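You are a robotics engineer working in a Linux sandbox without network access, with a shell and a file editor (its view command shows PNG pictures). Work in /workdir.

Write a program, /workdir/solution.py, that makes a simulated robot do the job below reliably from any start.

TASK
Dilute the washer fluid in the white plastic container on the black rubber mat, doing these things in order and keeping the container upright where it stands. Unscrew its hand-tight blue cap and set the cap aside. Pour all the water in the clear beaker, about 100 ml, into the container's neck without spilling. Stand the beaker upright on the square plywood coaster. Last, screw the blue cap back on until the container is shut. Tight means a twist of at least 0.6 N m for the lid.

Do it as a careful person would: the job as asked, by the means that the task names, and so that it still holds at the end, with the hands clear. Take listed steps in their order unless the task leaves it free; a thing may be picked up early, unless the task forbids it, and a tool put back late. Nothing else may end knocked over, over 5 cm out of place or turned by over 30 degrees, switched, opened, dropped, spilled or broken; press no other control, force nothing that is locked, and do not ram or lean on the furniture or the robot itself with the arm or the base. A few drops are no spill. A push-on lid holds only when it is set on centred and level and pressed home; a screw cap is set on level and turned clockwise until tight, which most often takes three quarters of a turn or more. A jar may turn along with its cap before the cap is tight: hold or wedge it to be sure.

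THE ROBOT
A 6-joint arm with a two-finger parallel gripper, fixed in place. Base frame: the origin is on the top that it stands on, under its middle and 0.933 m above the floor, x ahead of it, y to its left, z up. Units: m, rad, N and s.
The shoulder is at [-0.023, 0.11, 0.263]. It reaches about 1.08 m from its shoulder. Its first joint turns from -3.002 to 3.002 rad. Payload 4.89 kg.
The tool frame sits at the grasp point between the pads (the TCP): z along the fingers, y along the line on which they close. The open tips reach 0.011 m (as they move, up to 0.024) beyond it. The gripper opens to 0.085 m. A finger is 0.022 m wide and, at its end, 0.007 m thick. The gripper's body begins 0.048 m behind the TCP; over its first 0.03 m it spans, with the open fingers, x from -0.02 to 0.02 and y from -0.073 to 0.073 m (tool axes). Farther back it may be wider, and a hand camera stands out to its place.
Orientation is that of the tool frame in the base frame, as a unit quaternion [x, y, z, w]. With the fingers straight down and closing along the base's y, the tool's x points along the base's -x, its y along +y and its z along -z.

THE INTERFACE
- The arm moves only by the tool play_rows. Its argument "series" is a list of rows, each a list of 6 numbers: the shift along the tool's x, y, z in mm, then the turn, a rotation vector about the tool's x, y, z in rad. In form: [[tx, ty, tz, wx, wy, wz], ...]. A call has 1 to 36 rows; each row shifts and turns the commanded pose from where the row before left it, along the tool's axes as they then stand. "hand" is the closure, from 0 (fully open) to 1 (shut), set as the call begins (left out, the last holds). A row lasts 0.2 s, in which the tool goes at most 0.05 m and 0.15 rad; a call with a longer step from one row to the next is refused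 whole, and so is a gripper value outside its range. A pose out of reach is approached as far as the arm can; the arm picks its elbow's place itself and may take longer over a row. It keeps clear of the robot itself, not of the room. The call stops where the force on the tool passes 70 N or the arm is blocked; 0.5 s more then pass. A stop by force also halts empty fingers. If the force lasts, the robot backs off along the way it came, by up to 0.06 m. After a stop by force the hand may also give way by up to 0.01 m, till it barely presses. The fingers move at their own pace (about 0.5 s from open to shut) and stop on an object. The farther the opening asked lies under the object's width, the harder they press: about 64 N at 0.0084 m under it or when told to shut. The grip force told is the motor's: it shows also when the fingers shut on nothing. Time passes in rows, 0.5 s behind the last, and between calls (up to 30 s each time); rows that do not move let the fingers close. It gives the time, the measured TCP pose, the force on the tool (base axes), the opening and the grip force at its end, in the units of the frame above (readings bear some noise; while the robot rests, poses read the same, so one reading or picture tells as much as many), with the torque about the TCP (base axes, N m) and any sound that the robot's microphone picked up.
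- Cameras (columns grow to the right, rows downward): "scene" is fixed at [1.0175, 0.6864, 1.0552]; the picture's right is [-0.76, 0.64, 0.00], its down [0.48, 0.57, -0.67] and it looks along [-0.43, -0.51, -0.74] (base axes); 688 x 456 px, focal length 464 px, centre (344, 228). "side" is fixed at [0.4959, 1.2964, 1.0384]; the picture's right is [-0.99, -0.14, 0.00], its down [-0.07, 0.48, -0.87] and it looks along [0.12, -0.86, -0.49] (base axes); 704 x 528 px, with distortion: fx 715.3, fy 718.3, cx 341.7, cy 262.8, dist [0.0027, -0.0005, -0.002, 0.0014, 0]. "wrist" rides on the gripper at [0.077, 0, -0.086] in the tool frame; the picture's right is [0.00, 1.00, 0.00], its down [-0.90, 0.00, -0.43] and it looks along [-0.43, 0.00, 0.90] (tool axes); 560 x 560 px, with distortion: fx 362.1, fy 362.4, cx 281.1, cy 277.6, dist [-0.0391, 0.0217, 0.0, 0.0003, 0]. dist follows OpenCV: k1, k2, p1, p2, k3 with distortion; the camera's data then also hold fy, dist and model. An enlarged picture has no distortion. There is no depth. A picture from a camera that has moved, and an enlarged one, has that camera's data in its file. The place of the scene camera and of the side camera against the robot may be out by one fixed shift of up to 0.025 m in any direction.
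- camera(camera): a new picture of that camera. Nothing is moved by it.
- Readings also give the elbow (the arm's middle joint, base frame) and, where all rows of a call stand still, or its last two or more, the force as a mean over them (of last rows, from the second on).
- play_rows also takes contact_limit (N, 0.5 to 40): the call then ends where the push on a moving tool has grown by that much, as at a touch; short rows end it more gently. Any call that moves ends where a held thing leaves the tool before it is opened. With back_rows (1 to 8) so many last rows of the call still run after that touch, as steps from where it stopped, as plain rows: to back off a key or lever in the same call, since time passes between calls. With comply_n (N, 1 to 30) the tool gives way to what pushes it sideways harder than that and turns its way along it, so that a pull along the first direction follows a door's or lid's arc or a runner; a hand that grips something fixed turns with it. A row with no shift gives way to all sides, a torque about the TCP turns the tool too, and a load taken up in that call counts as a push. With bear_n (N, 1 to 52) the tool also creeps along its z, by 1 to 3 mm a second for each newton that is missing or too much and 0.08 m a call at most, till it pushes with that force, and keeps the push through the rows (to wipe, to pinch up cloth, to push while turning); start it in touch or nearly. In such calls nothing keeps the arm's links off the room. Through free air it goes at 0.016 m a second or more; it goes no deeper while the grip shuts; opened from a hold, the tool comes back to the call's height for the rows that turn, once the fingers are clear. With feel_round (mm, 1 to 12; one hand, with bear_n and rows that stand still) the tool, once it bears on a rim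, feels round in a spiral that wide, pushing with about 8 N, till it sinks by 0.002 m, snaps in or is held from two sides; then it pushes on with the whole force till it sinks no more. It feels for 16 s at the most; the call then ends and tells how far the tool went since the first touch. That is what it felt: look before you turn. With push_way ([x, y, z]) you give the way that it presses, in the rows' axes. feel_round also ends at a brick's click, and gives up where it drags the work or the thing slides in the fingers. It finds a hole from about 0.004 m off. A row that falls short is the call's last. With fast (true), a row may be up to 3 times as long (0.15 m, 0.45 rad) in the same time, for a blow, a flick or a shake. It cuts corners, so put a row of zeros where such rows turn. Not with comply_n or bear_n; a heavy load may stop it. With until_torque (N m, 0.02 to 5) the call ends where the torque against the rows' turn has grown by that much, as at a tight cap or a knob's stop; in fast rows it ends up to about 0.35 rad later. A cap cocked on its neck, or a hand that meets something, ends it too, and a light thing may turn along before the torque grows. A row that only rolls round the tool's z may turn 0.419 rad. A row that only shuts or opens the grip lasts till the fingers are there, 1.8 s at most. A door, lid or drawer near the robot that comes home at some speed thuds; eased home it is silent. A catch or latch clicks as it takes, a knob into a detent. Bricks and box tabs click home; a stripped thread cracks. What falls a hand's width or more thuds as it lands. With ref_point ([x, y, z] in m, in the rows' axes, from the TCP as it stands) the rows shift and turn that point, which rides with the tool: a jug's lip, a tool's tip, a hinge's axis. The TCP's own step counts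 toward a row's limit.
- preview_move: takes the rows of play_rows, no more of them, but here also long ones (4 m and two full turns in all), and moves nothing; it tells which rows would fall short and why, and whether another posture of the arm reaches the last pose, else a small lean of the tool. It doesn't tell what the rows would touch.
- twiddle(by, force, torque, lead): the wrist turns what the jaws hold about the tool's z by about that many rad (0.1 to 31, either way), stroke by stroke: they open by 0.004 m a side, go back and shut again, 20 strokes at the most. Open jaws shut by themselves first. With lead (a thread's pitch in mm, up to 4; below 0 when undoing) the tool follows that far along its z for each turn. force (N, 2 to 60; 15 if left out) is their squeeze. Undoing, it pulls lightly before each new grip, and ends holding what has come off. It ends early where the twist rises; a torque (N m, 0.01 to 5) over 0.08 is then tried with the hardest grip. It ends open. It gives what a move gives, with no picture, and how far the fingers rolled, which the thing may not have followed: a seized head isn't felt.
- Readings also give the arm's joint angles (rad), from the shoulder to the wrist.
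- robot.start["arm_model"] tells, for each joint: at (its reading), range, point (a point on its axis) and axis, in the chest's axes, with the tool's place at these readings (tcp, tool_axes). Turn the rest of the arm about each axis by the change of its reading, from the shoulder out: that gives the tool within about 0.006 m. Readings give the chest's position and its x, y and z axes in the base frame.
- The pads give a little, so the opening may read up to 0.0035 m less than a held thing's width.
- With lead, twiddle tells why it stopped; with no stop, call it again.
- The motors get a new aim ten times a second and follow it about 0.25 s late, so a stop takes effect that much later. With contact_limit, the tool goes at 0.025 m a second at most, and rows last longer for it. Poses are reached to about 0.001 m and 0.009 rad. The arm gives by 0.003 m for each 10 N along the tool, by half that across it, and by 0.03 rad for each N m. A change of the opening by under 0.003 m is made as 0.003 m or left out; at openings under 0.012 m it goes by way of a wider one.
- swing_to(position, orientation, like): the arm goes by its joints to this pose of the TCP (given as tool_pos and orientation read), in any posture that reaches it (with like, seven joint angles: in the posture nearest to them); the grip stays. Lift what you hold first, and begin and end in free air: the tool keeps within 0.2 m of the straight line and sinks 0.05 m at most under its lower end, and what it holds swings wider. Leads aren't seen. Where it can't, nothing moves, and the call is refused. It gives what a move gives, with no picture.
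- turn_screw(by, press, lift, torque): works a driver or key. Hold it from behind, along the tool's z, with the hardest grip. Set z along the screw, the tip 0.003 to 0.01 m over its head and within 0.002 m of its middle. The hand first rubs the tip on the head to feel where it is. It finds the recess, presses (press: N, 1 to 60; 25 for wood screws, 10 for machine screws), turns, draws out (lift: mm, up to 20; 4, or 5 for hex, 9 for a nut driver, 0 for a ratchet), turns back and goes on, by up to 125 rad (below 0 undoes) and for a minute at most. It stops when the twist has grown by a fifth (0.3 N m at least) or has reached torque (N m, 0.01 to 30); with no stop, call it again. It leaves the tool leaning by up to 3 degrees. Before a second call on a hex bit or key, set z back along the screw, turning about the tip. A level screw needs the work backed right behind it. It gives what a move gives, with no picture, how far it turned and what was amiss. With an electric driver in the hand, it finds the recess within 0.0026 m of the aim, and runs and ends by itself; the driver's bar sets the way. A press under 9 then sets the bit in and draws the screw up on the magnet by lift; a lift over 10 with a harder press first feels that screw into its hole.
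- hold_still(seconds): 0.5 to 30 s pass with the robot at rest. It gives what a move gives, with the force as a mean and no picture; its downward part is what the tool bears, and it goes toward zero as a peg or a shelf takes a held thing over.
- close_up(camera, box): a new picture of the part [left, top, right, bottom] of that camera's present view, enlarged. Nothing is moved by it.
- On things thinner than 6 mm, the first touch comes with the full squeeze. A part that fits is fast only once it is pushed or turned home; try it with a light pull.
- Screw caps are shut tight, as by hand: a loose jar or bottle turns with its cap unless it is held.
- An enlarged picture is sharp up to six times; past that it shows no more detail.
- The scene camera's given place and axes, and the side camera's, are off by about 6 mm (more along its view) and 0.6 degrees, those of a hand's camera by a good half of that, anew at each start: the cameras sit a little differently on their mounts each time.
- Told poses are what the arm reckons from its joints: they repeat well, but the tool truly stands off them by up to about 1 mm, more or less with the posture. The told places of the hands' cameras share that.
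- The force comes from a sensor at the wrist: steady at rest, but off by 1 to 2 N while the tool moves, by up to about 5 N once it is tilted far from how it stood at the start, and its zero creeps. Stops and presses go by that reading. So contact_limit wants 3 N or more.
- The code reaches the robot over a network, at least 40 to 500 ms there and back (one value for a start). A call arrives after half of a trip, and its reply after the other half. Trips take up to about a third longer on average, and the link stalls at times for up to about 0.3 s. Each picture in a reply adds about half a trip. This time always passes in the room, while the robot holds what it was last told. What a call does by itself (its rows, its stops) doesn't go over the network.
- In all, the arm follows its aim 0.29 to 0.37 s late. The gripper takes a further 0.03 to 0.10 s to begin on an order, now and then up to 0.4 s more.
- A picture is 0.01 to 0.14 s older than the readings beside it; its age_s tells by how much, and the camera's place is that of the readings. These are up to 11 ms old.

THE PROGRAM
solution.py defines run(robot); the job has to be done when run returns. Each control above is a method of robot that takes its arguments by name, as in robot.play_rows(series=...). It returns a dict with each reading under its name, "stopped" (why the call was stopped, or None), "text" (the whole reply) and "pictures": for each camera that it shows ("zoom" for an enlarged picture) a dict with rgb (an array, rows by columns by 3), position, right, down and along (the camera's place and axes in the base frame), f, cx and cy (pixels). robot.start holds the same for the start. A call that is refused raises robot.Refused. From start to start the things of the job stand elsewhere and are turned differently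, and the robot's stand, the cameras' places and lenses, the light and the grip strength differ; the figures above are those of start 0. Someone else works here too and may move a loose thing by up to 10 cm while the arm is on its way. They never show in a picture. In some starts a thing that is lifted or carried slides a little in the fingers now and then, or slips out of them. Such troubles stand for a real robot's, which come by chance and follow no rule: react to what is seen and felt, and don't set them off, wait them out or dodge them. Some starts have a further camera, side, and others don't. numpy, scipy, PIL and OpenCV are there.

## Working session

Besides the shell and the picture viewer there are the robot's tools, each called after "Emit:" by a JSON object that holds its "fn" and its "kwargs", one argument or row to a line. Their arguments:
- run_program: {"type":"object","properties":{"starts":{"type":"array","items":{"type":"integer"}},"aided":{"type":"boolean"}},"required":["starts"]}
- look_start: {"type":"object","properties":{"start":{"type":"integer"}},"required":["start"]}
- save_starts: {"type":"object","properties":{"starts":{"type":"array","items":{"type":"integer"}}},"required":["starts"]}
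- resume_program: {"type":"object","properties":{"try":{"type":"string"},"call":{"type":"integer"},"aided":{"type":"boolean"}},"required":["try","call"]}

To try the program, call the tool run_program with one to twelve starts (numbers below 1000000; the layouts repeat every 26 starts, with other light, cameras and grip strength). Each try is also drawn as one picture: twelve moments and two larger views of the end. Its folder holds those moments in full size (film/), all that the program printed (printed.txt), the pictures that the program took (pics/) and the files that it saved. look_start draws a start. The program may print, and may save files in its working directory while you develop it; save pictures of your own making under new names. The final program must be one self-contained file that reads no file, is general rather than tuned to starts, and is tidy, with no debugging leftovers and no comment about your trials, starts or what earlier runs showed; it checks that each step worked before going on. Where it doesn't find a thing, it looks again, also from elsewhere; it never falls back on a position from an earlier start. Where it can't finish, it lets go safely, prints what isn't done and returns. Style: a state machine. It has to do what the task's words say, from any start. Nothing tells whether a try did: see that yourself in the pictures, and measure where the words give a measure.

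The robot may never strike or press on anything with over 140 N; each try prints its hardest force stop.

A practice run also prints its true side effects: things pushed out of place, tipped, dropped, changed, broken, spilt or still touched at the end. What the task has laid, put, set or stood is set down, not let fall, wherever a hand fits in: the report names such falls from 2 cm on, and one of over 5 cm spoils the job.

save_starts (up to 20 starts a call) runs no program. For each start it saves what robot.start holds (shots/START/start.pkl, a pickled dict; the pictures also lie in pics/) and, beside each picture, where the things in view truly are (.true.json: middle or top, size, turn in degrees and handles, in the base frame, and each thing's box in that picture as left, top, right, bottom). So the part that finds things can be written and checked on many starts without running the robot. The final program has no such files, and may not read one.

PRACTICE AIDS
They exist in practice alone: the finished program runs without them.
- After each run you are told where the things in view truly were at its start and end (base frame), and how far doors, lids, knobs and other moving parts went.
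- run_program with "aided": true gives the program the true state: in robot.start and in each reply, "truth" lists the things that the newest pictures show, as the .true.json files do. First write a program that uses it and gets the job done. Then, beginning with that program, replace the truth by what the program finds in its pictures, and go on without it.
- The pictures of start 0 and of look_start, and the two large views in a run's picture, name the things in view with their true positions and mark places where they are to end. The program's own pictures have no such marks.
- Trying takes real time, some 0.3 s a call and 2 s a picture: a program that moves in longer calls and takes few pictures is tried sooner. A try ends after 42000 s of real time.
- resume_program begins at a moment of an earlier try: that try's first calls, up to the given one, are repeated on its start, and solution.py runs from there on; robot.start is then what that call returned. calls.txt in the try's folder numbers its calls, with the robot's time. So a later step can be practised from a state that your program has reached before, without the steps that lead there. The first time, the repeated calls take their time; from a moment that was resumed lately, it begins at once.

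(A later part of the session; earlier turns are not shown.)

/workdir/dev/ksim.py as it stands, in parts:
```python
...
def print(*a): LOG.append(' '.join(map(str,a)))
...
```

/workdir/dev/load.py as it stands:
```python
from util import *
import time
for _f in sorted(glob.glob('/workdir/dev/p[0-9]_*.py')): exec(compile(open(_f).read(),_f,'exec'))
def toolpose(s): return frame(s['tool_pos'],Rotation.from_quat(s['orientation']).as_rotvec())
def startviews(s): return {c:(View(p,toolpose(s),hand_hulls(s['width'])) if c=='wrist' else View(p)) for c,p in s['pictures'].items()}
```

View /workdir/work/m027_water.png

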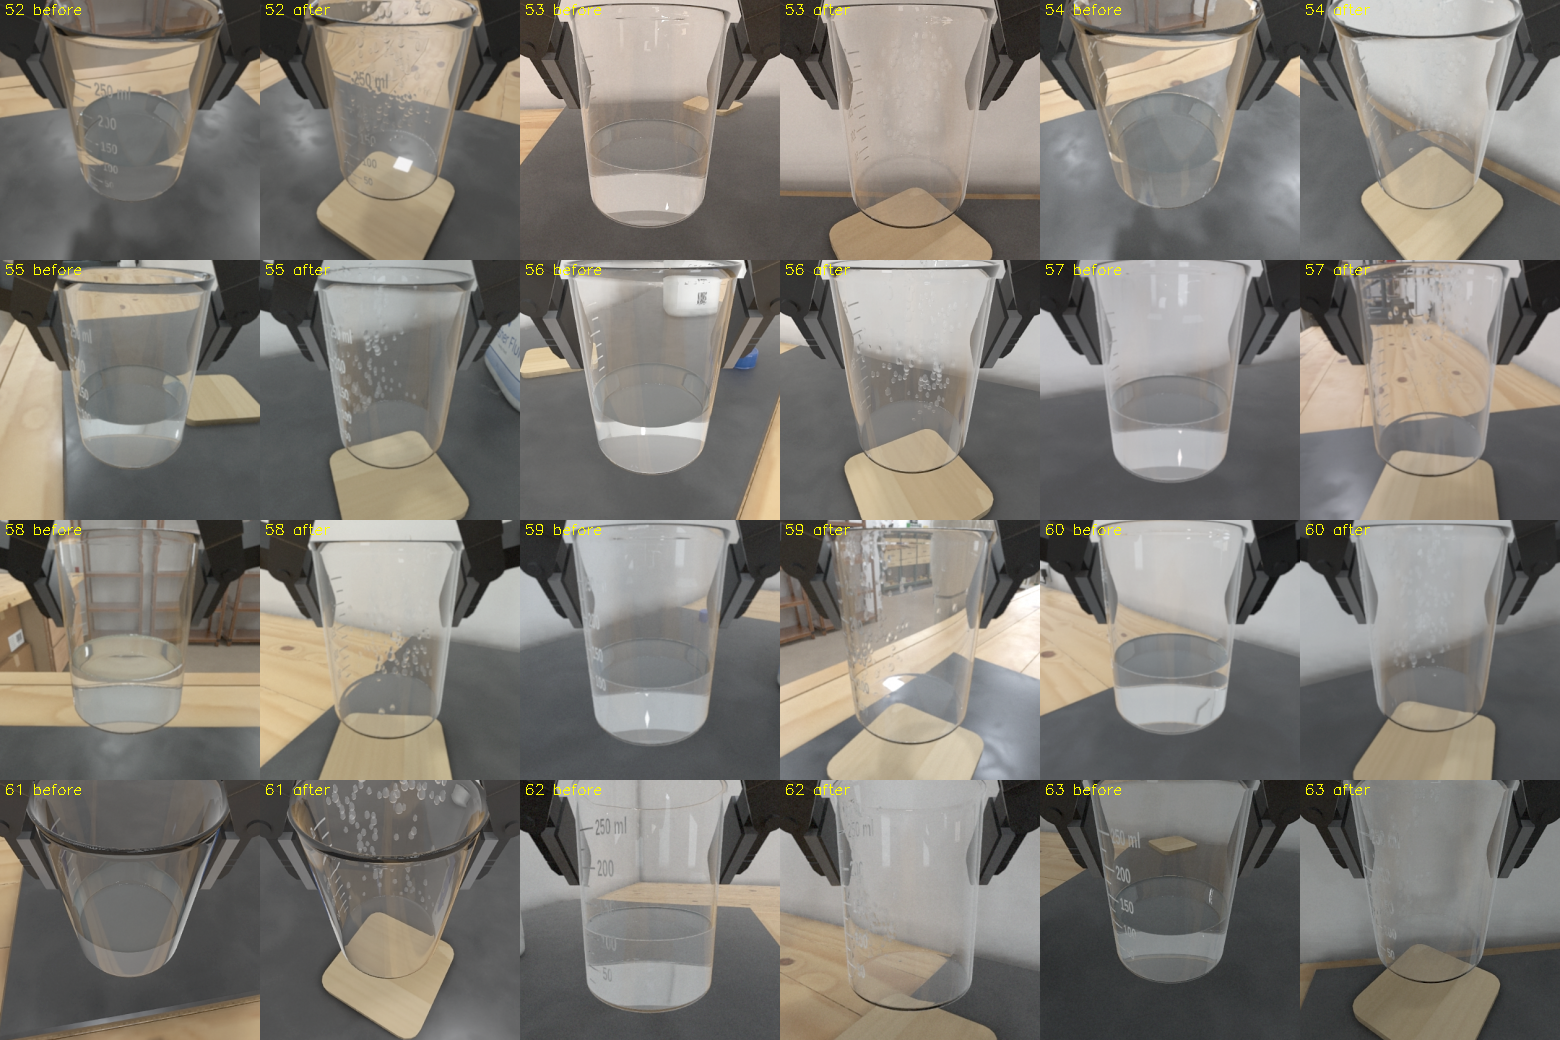

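View /workdir/work/m027_end.png

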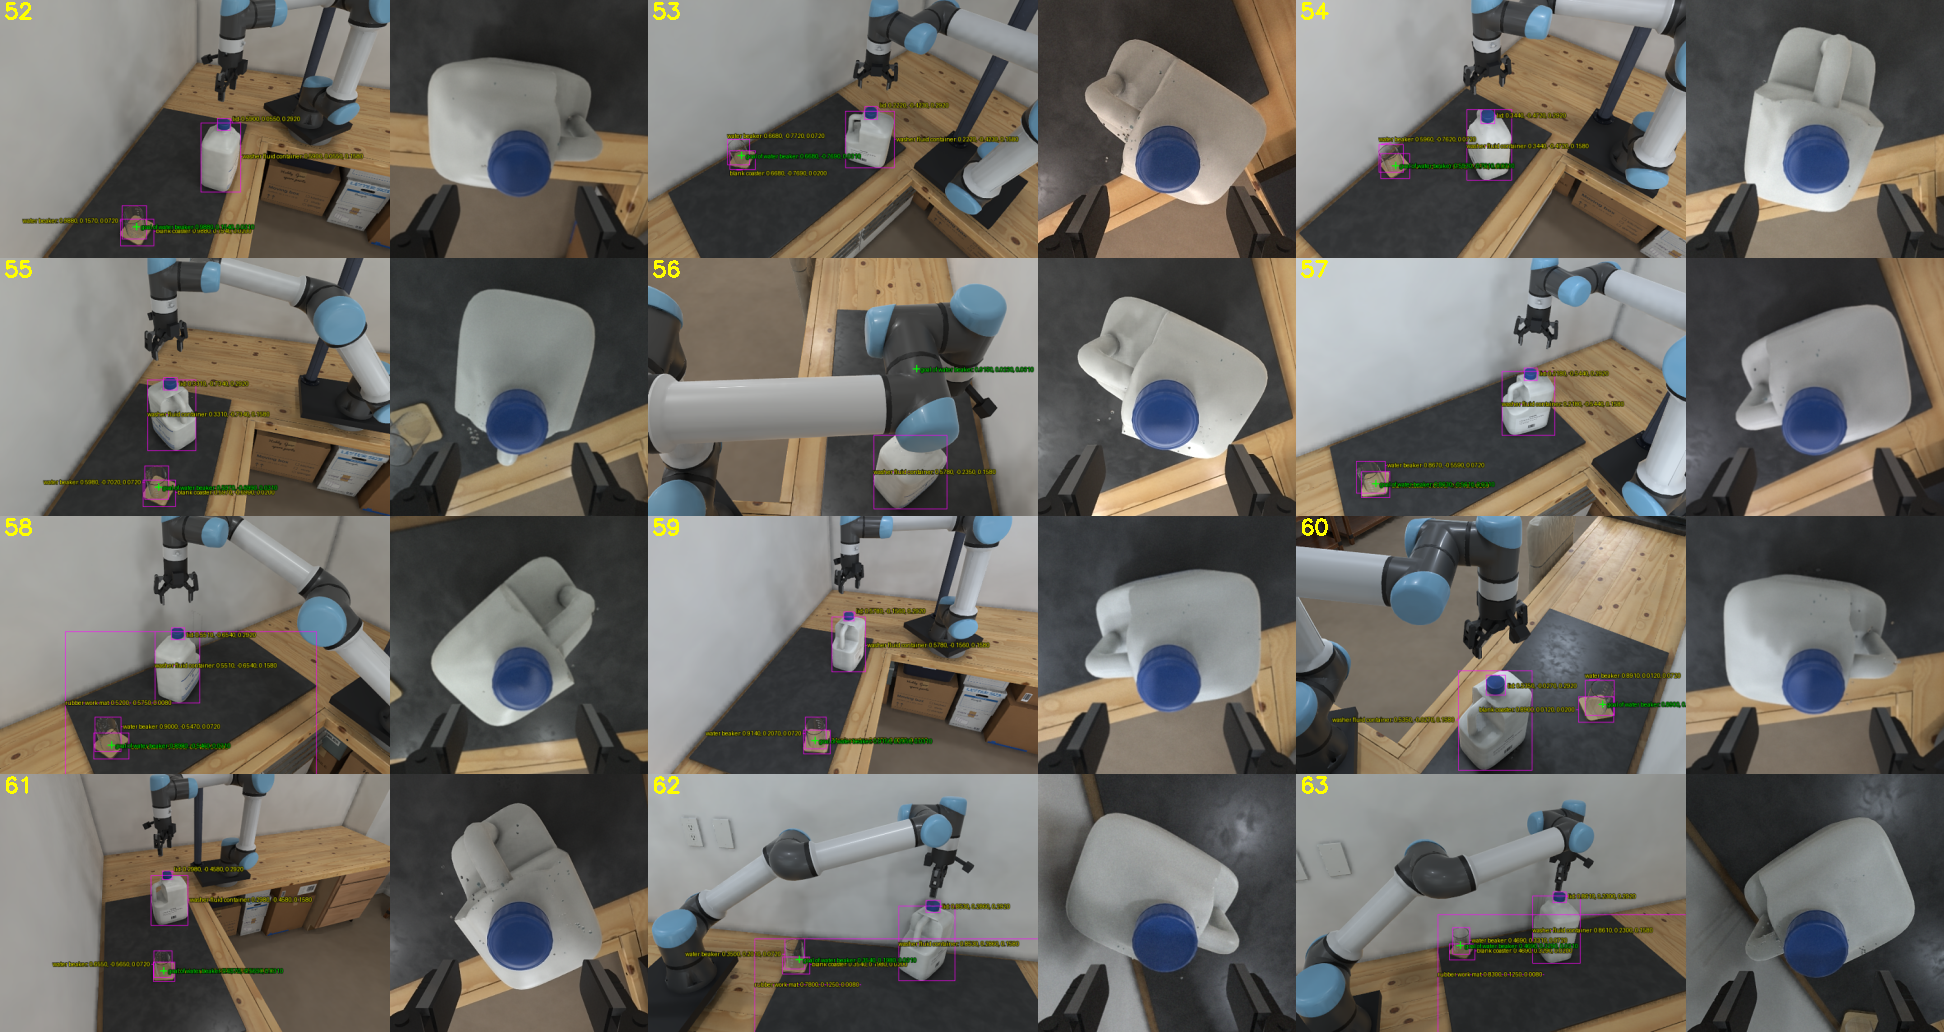

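Emit:
{"fn": "run_program", "kwargs": {
  "starts": [64,65,76,77,118,119,146,173,200,227,254,281],
  "aided": false
}}

```text
start 64: the program ran to its end; ended at 462 s after 183 calls; force stops 0; side effects: none; picture: runs/028_start64/film.png
truly, at the start (base frame, m): washer fluid container middle [0.334, -0.592, 0.158], turned -79.0 degrees; water beaker middle [0.676, -0.526, 0.064], turned -108.0 degrees; blank coaster middle [0.862, -0.626, 0.02], turned 64.0 degrees; lid middle [0.334, -0.592, 0.292], turned -79.0 degrees
truly, at the end (base frame, m): washer fluid container middle [0.334, -0.592, 0.158], turned -79.0 degrees; water beaker middle [0.866, -0.626, 0.072], turned 142.0 degrees; blank coaster middle [0.862, -0.626, 0.02], turned 64.0 degrees; lid middle [0.334, -0.592, 0.292], turned -42.0 degrees
truly, parts that move: tool chest wide drawer slides from 0 (shut) to 330 (open) mm: 0 at the start, 0 to 0 on the way, 0 at the end
The job is done; the cap is shut with 0.97 N m.

start 65: the program ran to its end; ended at 454 s after 175 calls; force stops 0; side effects: none; picture: runs/028_start65/film.png
truly, at the start (base frame, m): washer fluid container middle [0.792, 0.326, 0.158], turned -177.0 degrees; water beaker middle [0.418, -0.031, 0.064], turned -84.0 degrees; blank coaster middle [0.369, 0.26, 0.02], turned 110.0 degrees
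truly, at the end (base frame, m): washer fluid container middle [0.792, 0.326, 0.158], turned -177.0 degrees; water beaker middle [0.37, 0.26, 0.072], turned -169.0 degrees; blank coaster middle [0.369, 0.26, 0.02], turned 110.0 degrees; lid middle [0.792, 0.326, 0.292], turned -163.0 degrees; rubber work mat middle [0.78, 0.175, 0.008], turned -90.0 degrees
The job is done; the cap is shut with 1.01 N m.

start 76: the program ran to its end; ended at 499 s after 178 calls; force stops 0; side effects: none; picture: runs/028_start76/film.png
truly, at the start (base frame, m): washer fluid container middle [0.72, -0.064, 0.158], turned -120.0 degrees; water beaker middle [0.962, 0.243, 0.064], turned 131.0 degrees; blank coaster middle [1.012, 0.357, 0.02], turned -44.0 degrees
truly, at the end (base frame, m): washer fluid container middle [0.72, -0.064, 0.158], turned -120.0 degrees; water beaker middle [1.013, 0.359, 0.072], turned -171.0 degrees; blank coaster middle [1.012, 0.357, 0.02], turned -44.0 degrees; lid middle [0.72, -0.064, 0.292], turned -20.0 degrees; rubber work mat middle [0.845, 0.032, 0.008], turned 135.0 degrees
The job is done; the cap is shut with 1.02 N m.

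start 77: the program ran to its end; ended at 434 s after 187 calls; force stops 0; side effects: none; picture: runs/028_start77/film.png
truly, at the start (base frame, m): washer fluid container middle [0.818, -0.02, 0.158], turned -50.0 degrees; water beaker middle [0.543, -0.002, 0.064], turned -100.0 degrees; blank coaster middle [0.601, 0.244, 0.02], turned 178.0 degrees; lid middle [0.818, -0.02, 0.292], turned -50.0 degrees
truly, at the end (base frame, m): washer fluid container middle [0.818, -0.021, 0.158], turned -50.0 degrees; water beaker middle [0.603, 0.249, 0.072], turned -98.0 degrees; blank coaster middle [0.601, 0.244, 0.02], turned 178.0 degrees; lid middle [0.818, -0.021, 0.292], turned 8.0 degrees; rubber work mat middle [0.88, 0.075, 0.008], turned -90.0 degrees
The job is done; the cap is shut with 1.06 N m.

start 118: the program ran to its end; ended at 445 s after 198 calls; force stops 0; side effects: none; picture: runs/028_start118/film.png
truly, at the start (base frame, m): washer fluid container middle [0.215, -0.62, 0.158], turned -157.0 degrees; water beaker middle [0.811, -0.62, 0.064], turned 56.0 degrees; blank coaster middle [0.64, -0.67, 0.02], turned 59.0 degrees
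truly, at the end (base frame, m): washer fluid container middle [0.215, -0.62, 0.158], turned -157.0 degrees; water beaker middle [0.639, -0.672, 0.072], turned 48.0 degrees; blank coaster middle [0.64, -0.67, 0.02], turned 59.0 degrees; lid middle [0.215, -0.62, 0.292], turned -33.0 degrees
SET_CAP_ON: the arm did not arrive (stopped in row 7: the held thing left the tool; the commanded pose is now the measured one)
The job is done; the cap is shut with 1.00 N m.

start 119: the program ran to its end; ended at 471 s after 201 calls; force stops 0; side effects: none; picture: runs/028_start119/film.png
truly, at the start (base frame, m): washer fluid container middle [0.354, -0.531, 0.158], turned 42.0 degrees; water beaker middle [0.545, -0.491, 0.064], turned -157.0 degrees; blank coaster middle [0.548, -0.79, 0.02], turned -115.0 degrees; lid middle [0.354, -0.531, 0.292], turned 42.0 degrees
truly, at the end (base frame, m): washer fluid container middle [0.354, -0.531, 0.158], turned 42.0 degrees; water beaker middle [0.549, -0.791, 0.072], turned 60.0 degrees; blank coaster middle [0.548, -0.79, 0.02], turned -115.0 degrees; lid middle [0.354, -0.531, 0.292], turned 139.0 degrees
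truly, parts that move: tool chest wide drawer slides from 0 (shut) to 330 (open) mm: 0 at the start, 0 to 0 on the way, 0 at the end
The job is done; the cap is shut with 1.05 N m.

start 146: the program ran to its end; ended at 503 s after 243 calls; force stops 0; side effects: none; picture: runs/028_start146/film.png
truly, at the start (base frame, m): washer fluid container middle [0.614, -0.237, 0.158], turned -57.0 degrees; water beaker middle [0.913, 0.099, 0.064], turned 171.0 degrees; blank coaster middle [0.882, -0.082, 0.02], turned -19.0 degrees; lid middle [0.614, -0.237, 0.292], turned -57.0 degrees
truly, at the end (base frame, m): washer fluid container middle [0.615, -0.237, 0.158], turned -57.0 degrees; water beaker middle [0.883, -0.085, 0.072], turned 96.0 degrees; blank coaster middle [0.883, -0.082, 0.02], turned -19.0 degrees; rubber work mat middle [0.774, -0.039, 0.008], turned 135.0 degrees; lid middle [0.692, -0.005, 0.027], turned -29.0 degrees
SET_CAP_ASIDE: the arm did not arrive (stopped in row 13: the held thing left the tool; the commanded pose is now the measured one)
FETCH_CAP: there is no free way for the arm
FETCH_CAP: there is no free way for the arm
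FETCH_CAP: there is no free way for the arm
FETCH_CAP: there is no free way for the arm
FETCH_CAP: there is no free way for the arm
FETCH_CAP: there is no free way for the arm
FETCH_CAP: there is no free way for the arm
FETCH_CAP: there is no free way for the arm
FETCH_CAP: there is no free way for the arm
FETCH_CAP: there is no free way for the arm
Not done: screwing the cap tight.

start 173: the program ran to its end; ended at 450 s after 184 calls; force stops 0; side effects: none; picture: runs/028_start173/film.png
truly, at the start (base frame, m): washer fluid container middle [0.646, -0.214, 0.158], turned 25.0 degrees; water beaker middle [0.89, 0.272, 0.064], turned 52.0 degrees; blank coaster middle [0.98, -0.027, 0.02], turned -81.0 degrees; lid middle [0.646, -0.214, 0.292], turned 25.0 degrees
truly, at the end (base frame, m): washer fluid container middle [0.645, -0.215, 0.158], turned 24.0 degrees; water beaker middle [0.981, -0.029, 0.072], turned 61.0 degrees; blank coaster middle [0.98, -0.027, 0.02], turned -80.0 degrees; lid middle [0.645, -0.215, 0.292], turned -138.0 degrees
The job is done; the cap is shut with 1.10 N m.

start 200: the program ran to its end; ended at 464 s after 177 calls; force stops 0; side effects: none; picture: runs/028_start200/film.png
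truly, at the start (base frame, m): washer fluid container middle [0.326, -0.502, 0.158], turned 154.0 degrees; water beaker middle [0.638, -0.683, 0.064], turned 86.0 degrees; blank coaster middle [0.808, -0.659, 0.02], turned 65.0 degrees; lid middle [0.326, -0.502, 0.292], turned 154.0 degrees
truly, at the end (base frame, m): washer fluid container middle [0.326, -0.501, 0.158], turned 154.0 degrees; water beaker middle [0.811, -0.663, 0.072], turned 131.0 degrees; blank coaster middle [0.808, -0.659, 0.02], turned 65.0 degrees; lid middle [0.326, -0.501, 0.292], turned -141.0 degrees
The job is done; the cap is shut with 1.00 N m.

start 227: the program ran to its end; ended at 447 s after 197 calls; force stops 0; side effects: none; picture: runs/028_start227/film.png
truly, at the start (base frame, m): washer fluid container middle [0.873, 0.029, 0.158], turned -86.0 degrees; water beaker middle [0.71, 0.164, 0.064], turned -28.0 degrees; blank coaster middle [0.513, -0.02, 0.02], turned -31.0 degrees
truly, at the end (base frame, m): washer fluid container middle [0.873, 0.029, 0.158], turned -86.0 degrees; water beaker middle [0.513, -0.021, 0.072], turned 162.0 degrees; blank coaster middle [0.513, -0.02, 0.02], turned -31.0 degrees; lid middle [0.873, 0.029, 0.292], turned 10.0 degrees; rubber work mat middle [0.83, 0.125, 0.008], turned -90.0 degrees
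TAKE_BEAKER: the beaker has slid in the fingers
The job is done; the cap is shut with 0.98 N m.

start 254: the program ran to its end; ended at 526 s after 198 calls; force stops 0; side effects: none; picture: runs/028_start254/film.png
truly, at the start (base frame, m): washer fluid container middle [0.754, -0.134, 0.158], turned -43.0 degrees; water beaker middle [1.044, 0.193, 0.064], turned 117.0 degrees; blank coaster middle [0.93, 0.095, 0.02], turned -13.0 degrees
truly, at the end (base frame, m): washer fluid container middle [0.754, -0.134, 0.158], turned -43.0 degrees; water beaker middle [0.932, 0.093, 0.072], turned 120.0 degrees; blank coaster middle [0.93, 0.095, 0.02], turned -13.0 degrees; lid middle [0.754, -0.134, 0.292], turned -41.0 degrees; rubber work mat middle [0.774, -0.039, 0.008], turned 135.0 degrees
SET_CAP_ASIDE: the arm did not arrive (stopped in row 17: the held thing left the tool; the commanded pose is now the measured one)
TAKE_BEAKER: the beaker has slid in the fingers
The job is done; the cap is shut with 1.04 N m.

start 281: the program ran to its end; ended at 465 s after 213 calls; force stops 0; side effects: none; picture: runs/028_start281/film.png
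truly, at the start (base frame, m): washer fluid container middle [0.53, 0.018, 0.158], turned -135.0 degrees; water beaker middle [0.811, 0.358, 0.064], turned 99.0 degrees; blank coaster middle [1.006, 0.109, 0.02], turned 113.0 degrees; lid middle [0.53, 0.018, 0.292], turned -135.0 degrees
truly, at the end (base frame, m): washer fluid container middle [0.529, 0.018, 0.158], turned -135.0 degrees; water beaker middle [1.008, 0.109, 0.072], turned -156.0 degrees; blank coaster middle [1.006, 0.109, 0.02], turned 113.0 degrees; lid middle [0.529, 0.018, 0.292], turned 6.0 degrees
FETCH_CAP: the arm did not arrive (stopped in row 8: the held thing left the tool; the commanded pose is now the measured one)
SET_CAP_ON: the arm did not arrive (stopped in row 5: the held thing left the tool; the commanded pose is now the measured one)
The job is done; the cap is shut with 0.97 N m.
```

```bash
cd /workdir
python - <<'E'
import cv2,numpy as np,glob,json
fs=sorted(glob.glob('/workdir/runs/028_start146/pics/*_wrist.png'))[12:40]
tiles=[]
for f in fs:
    t=cv2.resize(cv2.imread(f),(270,270),interpolation=cv2.INTER_AREA); cv2.putText(t,f.split('/')[-1][:3],(4,18),0,0.6,(0,255,255),2); tiles.append(t)
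    print(f.split('/')[-1][:3],json.load(open(f[:-4]+'.json'))['position'],end='; ')
while len(tiles)%7: tiles.append(tiles[0]*0)
cv2.imwrite('/workdir/work/m146.png',np.vstack([np.hstack(tiles[r:r+7]) for r in range(0,len(tiles),7)]))
E
echo; sed -n 58,150p runs/028_start146/calls.txt | tr '\n' ';'; cat dev/ksim.py
```

```text
048 [0.5863, -0.1635, 0.4432]; 091 [0.5802, -0.139, 0.4709]; 094 [0.6174, -0.051, 0.3161]; 098 [0.7973, 0.0297, 0.3433]; 102 [0.7869, 0.1715, 0.3392]; 105 [0.7506, 0.1261, 0.1584]; 111 [0.798, 0.1188, 0.1508]; 115 [0.6534, -0.0968, 0.4379]; 117 [0.6534, -0.0969, 0.4379]; 123 [0.7362, -0.2137, 0.4299]; 133 [0.8781, 0.1361, 0.2324]; 135 [0.8781, 0.1361, 0.2324]; 138 [0.8642, 0.0315, 0.1556]; 140 [0.8642, 0.0315, 0.1556]; 151 [0.8825, 0.0412, 0.3016]; 154 [0.7272, 0.0956, 0.3202]; 162 [0.6928, -0.1384, 0.5053]; 165 [0.7903, -0.034, 0.3201]; 168 [0.7897, -0.0348, 0.3201]; 176 [0.6939, -0.1391, 0.5059]; 179 [0.7936, 0.0175, 0.3206]; 183 [0.7936, 0.0175, 0.3206]; 190 [0.6936, -0.1381, 0.5064]; 194 [0.7903, -0.034, 0.32]; 197 [0.7903, -0.034, 0.32]; 204 [0.6936, -0.1392, 0.5061]; 208 [0.7944, 0.0184, 0.3202]; 211 [0.7944, 0.0184, 0.3201]; 
58 142.8 s play_rows;59 144.4 s play_rows;60 146.1 s play_rows;61 148.9 s play_rows;62 152.7 s play_rows;63 154.4 s hold_still;64 158.6 s play_rows;65 160.2 s play_rows;66 166.9 s play_rows;67 168.2 s hold_still;68 168.5 s camera;69 172.2 s play_rows;70 173.4 s hold_still;71 173.7 s camera;72 178.9 s play_rows;73 180.2 s hold_still;74 180.4 s camera;75 188.5 s play_rows;76 189.7 s hold_still;77 190.0 s camera;78 195.3 s play_rows;79 196.6 s hold_still;80 196.9 s camera;81 201.9 s play_rows;82 203.9 s play_rows;83 206.3 s play_rows;84 207.6 s hold_still;85 207.9 s camera;86 214.1 s play_rows;87 215.3 s hold_still;88 215.6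 s camera;89 217.1 s hold_still;90 217.4 s camera;91 224.4 s play_rows;92 225.7 s hold_still;93 230.6 s play_rows;94 231.8 s hold_still;95 232.1 s camera;96 235.1 s play_rows;97 243.1 s play_rows;98 245.9 s hold_still;99 252.3 s play_rows;100 255.0 s hold_still;101 259.9 s play_rows;102 261.2 s hold_still;103 261.5 s camera;104 263.7 s hold_still;105 263.9 s camera;106 268.1 s play_rows;107 269.4 s hold_still;108 269.7 s camera;109 271.7 s hold_still;110 271.9 s camera;111 274.1 s hold_still;112 278.9 s play_rows;113 280.5 s play_rows;114 281.8 s hold_still;115 283.0 s play_rows;116 286.1 s play_rows;117 288.7 s play_rows;118 289.9 s hold_still;119 290.2 s camera;120 296.7 s play_rows;121 298.0 s hold_still;122 298.3 s camera;123 300.4 s hold_still;124 301.5 s play_rows;125 305.6 s play_rows;126 306.7 s play_rows;127 310.4 s play_rows;128 311.7 s hold_still;129 312.0 s camera;130 315.6 s play_rows;131 316.9 s hold_still;132 317.2 s camera;133 319.2 s play_rows;134 320.5 s hold_still;135 320.8 s camera;136 322.9 s hold_still;137 323.9 s play_rows;138 328.0 s play_rows;139 329.1 s play_rows;140 332.0 s play_rows;141 333.2 s hold_still;142 333.5 s camera;143 337.3 s play_rows;144 338.6 s hold_still;145 338.9 s camera;146 340.9 s play_rows;147 342.2 s hold_still;148 342.4 s camera;149 344.6 s hold_still;150 345.6 s play_rows;"""Kinematic stand-in: the real state machine + planning, with truth eyes and toy contacts."""
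import os; os.environ['OMP_NUM_THREADS']=os.environ['OPENBLAS_NUM_THREADS']='1'
from load import *
import sys, traceback, builtins, copy
cv2.setNumThreads(1)
MATS=pickle.load(open('/workdir/dev/mats.pkl','rb'))
LOG=[]
def print(*a): LOG.append(' '.join(map(str,a)))
class Refused(Exception): pass
class W: pass
class Fake:
    Refused=Refused
    def __init__(s,seed,mode,trouble):
        rng=s.rng=np.random.default_rng(seed); i=seed%40; st=start(i); T=truth(i)
        s.arm=Arm(st); s.wide=copy.deepcopy(s.arm); s.wide.low-=0.02; s.wide.high+=0.02; s.wide.low[1]=-1.6; s.wide.low[2]=0.04; s.wide.high[2]=2.85
        s.mat=Mat(*MATS[i]); g=lambda n,z:at_height(T[n]['centre'],z)
        s.jug,s.bk,s.co=g('washer fluid container',CAP_TOP),g('water beaker',MAT_TOP),g('blank coaster',COASTER_TOP); s.spout=np.radians(T['water beaker']['yaw']+180)
        if mode:
            spots=s.mat.grid(0.01,0.0)
            while True:
                if mode==1: j,b,c=(p+r*rng.random()**.5*heading(rng.uniform(0,7)) for p,r in((s.jug,.06),(s.bk,.1),(s.co,.1)))
                else: j,b,c=(at_height(spots[rng.integers(len(spots))],z) for z in(CAP_TOP,MAT_TOP,COASTER_TOP))
                d=lambda p:apart(p,s.arm.shoulder)
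                if .44<d(j)<.848 and .35<d(b)<1.02 and .35<d(c)<1.03 and apart(j,b)>.24 and apart(j,c)>.24 and apart(b,c)>.12 and s.mat.inset(j)>.06 and s.mat.inset(b)>.03 and s.mat.inset(c)>.04 and s.mat.local(b)[0]<.14 and s.mat.local(j)[0]<.17: break
            s.jug,s.bk,s.co,s.spout=j,b,c,rng.uniform(-np.pi,np.pi)
        s.desc='jug %s bk %s co %s spout %.0f'%(s.jug[:2],s.bk[:2],s.co[:2],np.degrees(s.spout))
        s.pose=toolpose(st); s.mount=np.linalg.inv(s.pose)@View(st['pictures']['wrist']).pose; s.pic=st['pictures']
        s.cap=s.jug.copy(); s.thread=4.6; s.held=None; s.width=0.0853; s.clock=0; s.water=True; s.F=np.zeros(3); s.M=0.0; s.worst=(1,''); s.calls=0; s.on=True
        s.trouble=trouble; s.moves=[]; s.state=''; s.start=dict(st); s.left=2 if trouble else 0; s.looks=0
    def reply(s,stopped=None):
        q=s.wide.joints(s.pose); s.calls+=1
        return {'tool_pos':s.pose[:3,3].tolist(),'orientation':Rotation.from_matrix(s.pose[:3,:3]).as_quat().tolist(),'width':s.width,'joint angles':np.insert(q,2,0).tolist(),'ft_force':(s.F+(0 if s.water else 1.0)*UP).tolist(),'wrist_torque':[0,0,s.M],'stopped':stopped}
    def hold_still(s,seconds): s.clock+=seconds+1; return s.reply()
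    def camera(s,camera):
        s.looks+=1
        if camera!='wrist': return {'pictures':{camera:s.pic[camera]}}
        c=s.pose@s.mount
        return {'pictures':{'wrist':dict(s.pic['wrist'],right=c[:3,0],down=c[:3,1],along=c[:3,2],position=c[:3,3])}}
    def room(s):
        st=[(s.co,COASTER_SIDE/2,COASTER_TOP)]
        if s.held is None or s.held[0]!='bk':
            if not(apart(s.pose[:3,3],s.bk)<0.06 and s.pose[2,3]<.2): st.append((s.bk,BEAKER_RADIUS,s.bk[2]+BEAKER_HEIGHT))
        return Room(s.mat,s.jug,tuple(st),-0.005,MAT_TOP-0.004)
    def play_rows(s,series,hand=None,contact_limit=None,until_torque=None,bear_n=None,feel_round=None):
        R=np.array(series); 
        if not(1<=len(R)<=36) or np.isnan(R).any(): raise Refused('rows')
        for r in R:
            if np.linalg.norm(r[:3])>50 or np.linalg.norm(r[3:])>(0.419 if np.abs(r[:5]).max()<1e-9 else 0.15): raise Refused('step')
        s.clock+=0.2*len(R)+1; tcp=s.pose[:3,3]; stopped=None
        if hand is not None:
            want=FULL_OPENING*(1-hand)
            if want>s.width+0.002:
                if s.held and s.held[0]=='cap' and apart(s.cap,s.jug)<0.005: s.on=True
                if s.held and s.held[0]=='bk':
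                    s.bk[2]=COASTER_TOP if apart(s.bk,s.co)<.045 else MAT_TOP
                s.held=None; s.width=want; s.F=np.zeros(3); s.M=0.0
            elif s.held is None:
                if np.linalg.norm(tcp-s.cap)<0.012 and want<CAP_WIDTH: s.held=('cap',np.linalg.inv(s.pose)@frame(s.cap)); s.width=0.0475
                elif apart(tcp,s.bk)<0.02 and tcp[2]<s.bk[2]+.09 and want<BEAKER_WIDTH: s.held=('bk',np.linalg.inv(s.pose)@frame(s.bk,about(2,s.spout))); s.width=0.072
                else: s.width=want
        if s.left and len(R)>15 and np.abs(R[:,:3]).sum()>200 and s.rng.random()<0.04:
            names=[n for n in('bk','co','cap') if not(s.held and s.held[0]==n) and not(n=='cap' and s.on) and not(n=='co' and apart(s.bk,s.co)<.06) and apart(getattr(s,n),tcp)>.12]
            if names:
                n=names[s.rng.integers(len(names))]
                for _ in range(50):
                    p=getattr(s,n)+s.rng.uniform(.03,.1)*heading(s.rng.uniform(0,7))
                    if s.mat.inset(p)>.04 and apart(p,s.jug)>.2 and apart(p,s.arm.shoulder)<1.04 and all(apart(p,getattr(s,o))>.11 for o in('bk','co','cap') if o!=n):
                        if n=='bk': p[2]=MAT_TOP
                        setattr(s,n,p); s.left-=1; print('   ~moved',n,p); break
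        for r in R:
            new=s.pose@frame(r[:3]/1000,r[3:]); q=s.wide.joints(new)
            if np.isnan(q).any(): print('   ~short',s.wide.joints(s.pose),r); s.worst=min(s.worst,(-1,s.state+' short')); break
            if s.held and s.held[0]=='cap' and s.on:
                if s.thread>0 or r[5]>0:
                    s.thread+=r[5]; s.M=max(0,(s.thread-4.5)*2.5) if r[5]>=0 else 0
                    if until_torque and s.M>until_torque: stopped='torque'
                if s.thread>0: s.F=np.array([0,0,-8.0*(r[2]<0)]) if r[2] else s.F; new[2,3]=s.pose[2,3]; s.cap[2]=CAP_TOP if s.thread>2 else LOOSE_CAP_TOP
                else:
                    s.thread=0; s.F=np.zeros(3)
                    if r[2]<0: s.on=False
            elif s.held:
                thing=new@s.held[1]; p=thing[:3,3]
                ground=(COASTER_TOP if apart(p,s.co)<.045 else MAT_TOP) if s.held[0]=='bk' else LOOSE_CAP_TOP if apart(p,s.jug)<.02 else LYING_CAP_TOP
                s.F=np.zeros(3)
                if p[2]<ground-1e-4 and thing[2,2]>.9:
                    new[2,3]+=ground-p[2]; p[2]=ground; s.F=4.0*UP
                    if contact_limit: stopped='touch'
                if s.held[0]=='bk':
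                    s.bk=p.copy(); s.spout=np.arctan2(thing[1,0],thing[0,0])
                    if thing[2,2]<-.1: s.water=False
                else: s.cap=p.copy()
                if s.left and .004<p[2]-ground<.04 and ground<.1 and s.rng.random()<0.01:
                    s.left-=1; p=at_height(p,ground)+(0.003 if s.held[0]=='bk' else 0.02)*s.rng.normal(size=3)*[1,1,0]; setattr(s,s.held[0],p); print('   ~slip',s.held[0]); s.held=None; s.width=0.0; stopped='left'
            s.pose=new
            balls=hand_balls(min(s.width,FULL_OPENING)); room=s.room()
            if s.held and s.held[0]=='bk' and s.bk[2]>.035: balls=np.vstack([balls,beaker_balls(s.held[1])])
            if apart(new[:3,3],s.jug)<.01: room=room.without_jug
            if s.calls>0: s.worst=min(s.worst,(round(float(s.wide.gap(q[None],room,balls)[0]),4),s.state))
            if stopped: break
        return s.reply(stopped)
    def sees(s,views,p,r):
        room=Room(s.mat,s.jug)
        for v in views:
            if sample(v.usable,v.project(p+r*ROUND)).mean()>0.6 and not room.hides(p[None],v.position)[0] and np.linalg.norm(v.position-p)<0.75: return True
        return False
F=None
def _solid(self,views,room,z):
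    n=0.001*F.rng.normal(size=3)*[1,1,0]
    if self is CAP: p,r=F.cap,CAP_RADIUS; ok=abs(p[2]-z)<.012 and not(F.held and F.held[0]=='cap')
    elif self is NECK: p,r=at_height(F.jug,NECK_TOP),NECK_RADIUS; ok=not F.on
    else: p,r=F.co,.045; ok=True
    if self is COASTER and F.held and apart(F.bk,F.co)<.03: return frame(p+n)
    return frame(at_height(p+n,z)) if ok and F.sees(views,p,r) else None
Solid.find=_solid
def find_beaker(views,room,coaster):
    return frame(F.bk+0.001*F.rng.normal(size=3)*[1,1,0],about(2,F.spout+.03*F.rng.normal())) if F.sees(views,F.bk+.05*UP,.035) else None
def beaker_in_hand(view,hold):
    x=F.rng.normal(size=3)*[.003,.0007,.0015]
    return replace(hold,beaker=hold.beaker@frame(x,about(1,.02*F.rng.normal())))
def cap_slide(v,h): return np.zeros(3)
def find_mat(views,guess=None): return F.mat
def blue_spots(v,z): return [at_height(F.jug,z)]
def fit_mount(views,top):
    n=sum(sample(v.usable,v.project(F.jug+.029*ROUND)).mean()>.8 for v in views)
    return (np.zeros(6),F.jug.copy()) if n>=4 else None
import load
for _n in ('find_beaker','beaker_in_hand','cap_slide','find_mat','blue_spots','fit_mount','print'): setattr(load,_n,globals()[_n])
def _named(f,n):
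    def wrapped(s):
        F.state=n; print(n); return f(s)
    return wrapped
for _s in State:
    if _s is not State.DONE: setattr(Job,_s.name.lower(),_named(getattr(Job,_s.name.lower()),_s.name))
_tip=Bench.tip
def tip(s,pour,az):
    print('   pour pitch %.0f spout %.0f side %.0f fall %.3f'%(np.degrees(np.arcsin(-s.hold.beaker[2,2])),np.degrees(s.hold.spout),np.degrees(pour.side),pour.fall)); return _tip(s,pour,az)
Bench.tip=tip
_gtf=Bench.go_to_first
def gtf(s,poses):
    try: return _gtf(s,poses)
    except NoWay:
        import inspect
        print('   noway',inspect.stack()[1].function,len(poses),'start gap',s.arm.gap(s.arm.joints(s.driver.aim[None]),s.room,s.balls),'goal',s.arm.gap(s.arm.joints(np.array(poses[:4])),s.room,s.balls) if len(poses) else '', 'd: bk %.2f co %.2f cap %.2f'%tuple(apart(p,s.arm.shoulder) for p in(F.bk,F.co,F.cap)),'cap',F.cap[:2],'to jug %.2f bk %.2f'%(apart(F.cap,F.jug),apart(F.cap,F.bk)),'across bk %.2f co %.2f cap %.2f'%tuple(F.mat.local(p)[0] for p in(F.bk,F.co,F.cap)), s.hold and np.degrees(np.arcsin(-s.hold.beaker[2,2])).round()); raise
Bench.go_to_first=gtf
def one(a):
    global F
    seed,mode,trouble=a; LOG.clear(); F=Fake(seed,mode,trouble); t=time.time()
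    try: Job(F).run()
    except Exception: print(traceback.format_exc())
    ok=LOG[-1].startswith('The job is done') and apart(F.bk,F.co)<.02 and F.on and not F.water
    odd=[l for l in LOG if (': ' in l and 'do not hold' not in l and '(left)' not in l) or '~' in l]
    return ok,F.worst[0],'%d %s t=%.0f looks %d cpu %.0f worst %s %s | %s\n%s'%(seed,'ok' if ok else 'FAIL',F.clock,F.looks,time.time()-t,F.worst,F.desc,[l for l in LOG if 'pour pitch' in l][-1:],''.join('      '+l[:400]+'\n' for l in odd[:7])),list(LOG)
if __name__=='__main__':
    from multiprocessing import Pool
    mode,trouble=int(sys.argv[1]),int(sys.argv[2]); seeds=eval(sys.argv[3]); bad=0
    with Pool(2) as P:
        for ok,w,text,log in P.imap(one,[(k,mode,trouble) for k in seeds]):
            bad+=not ok
            if not ok or len(seeds)<=40 or w<-0.0035 or any('noway' in l or 'no room' in l or 'short' in l for l in log): builtins.print(text,end='',flush=True)
            if len(seeds)==1: builtins.print('\n'.join(log))
    builtins.print('failed',bad,'of',len(seeds))
```

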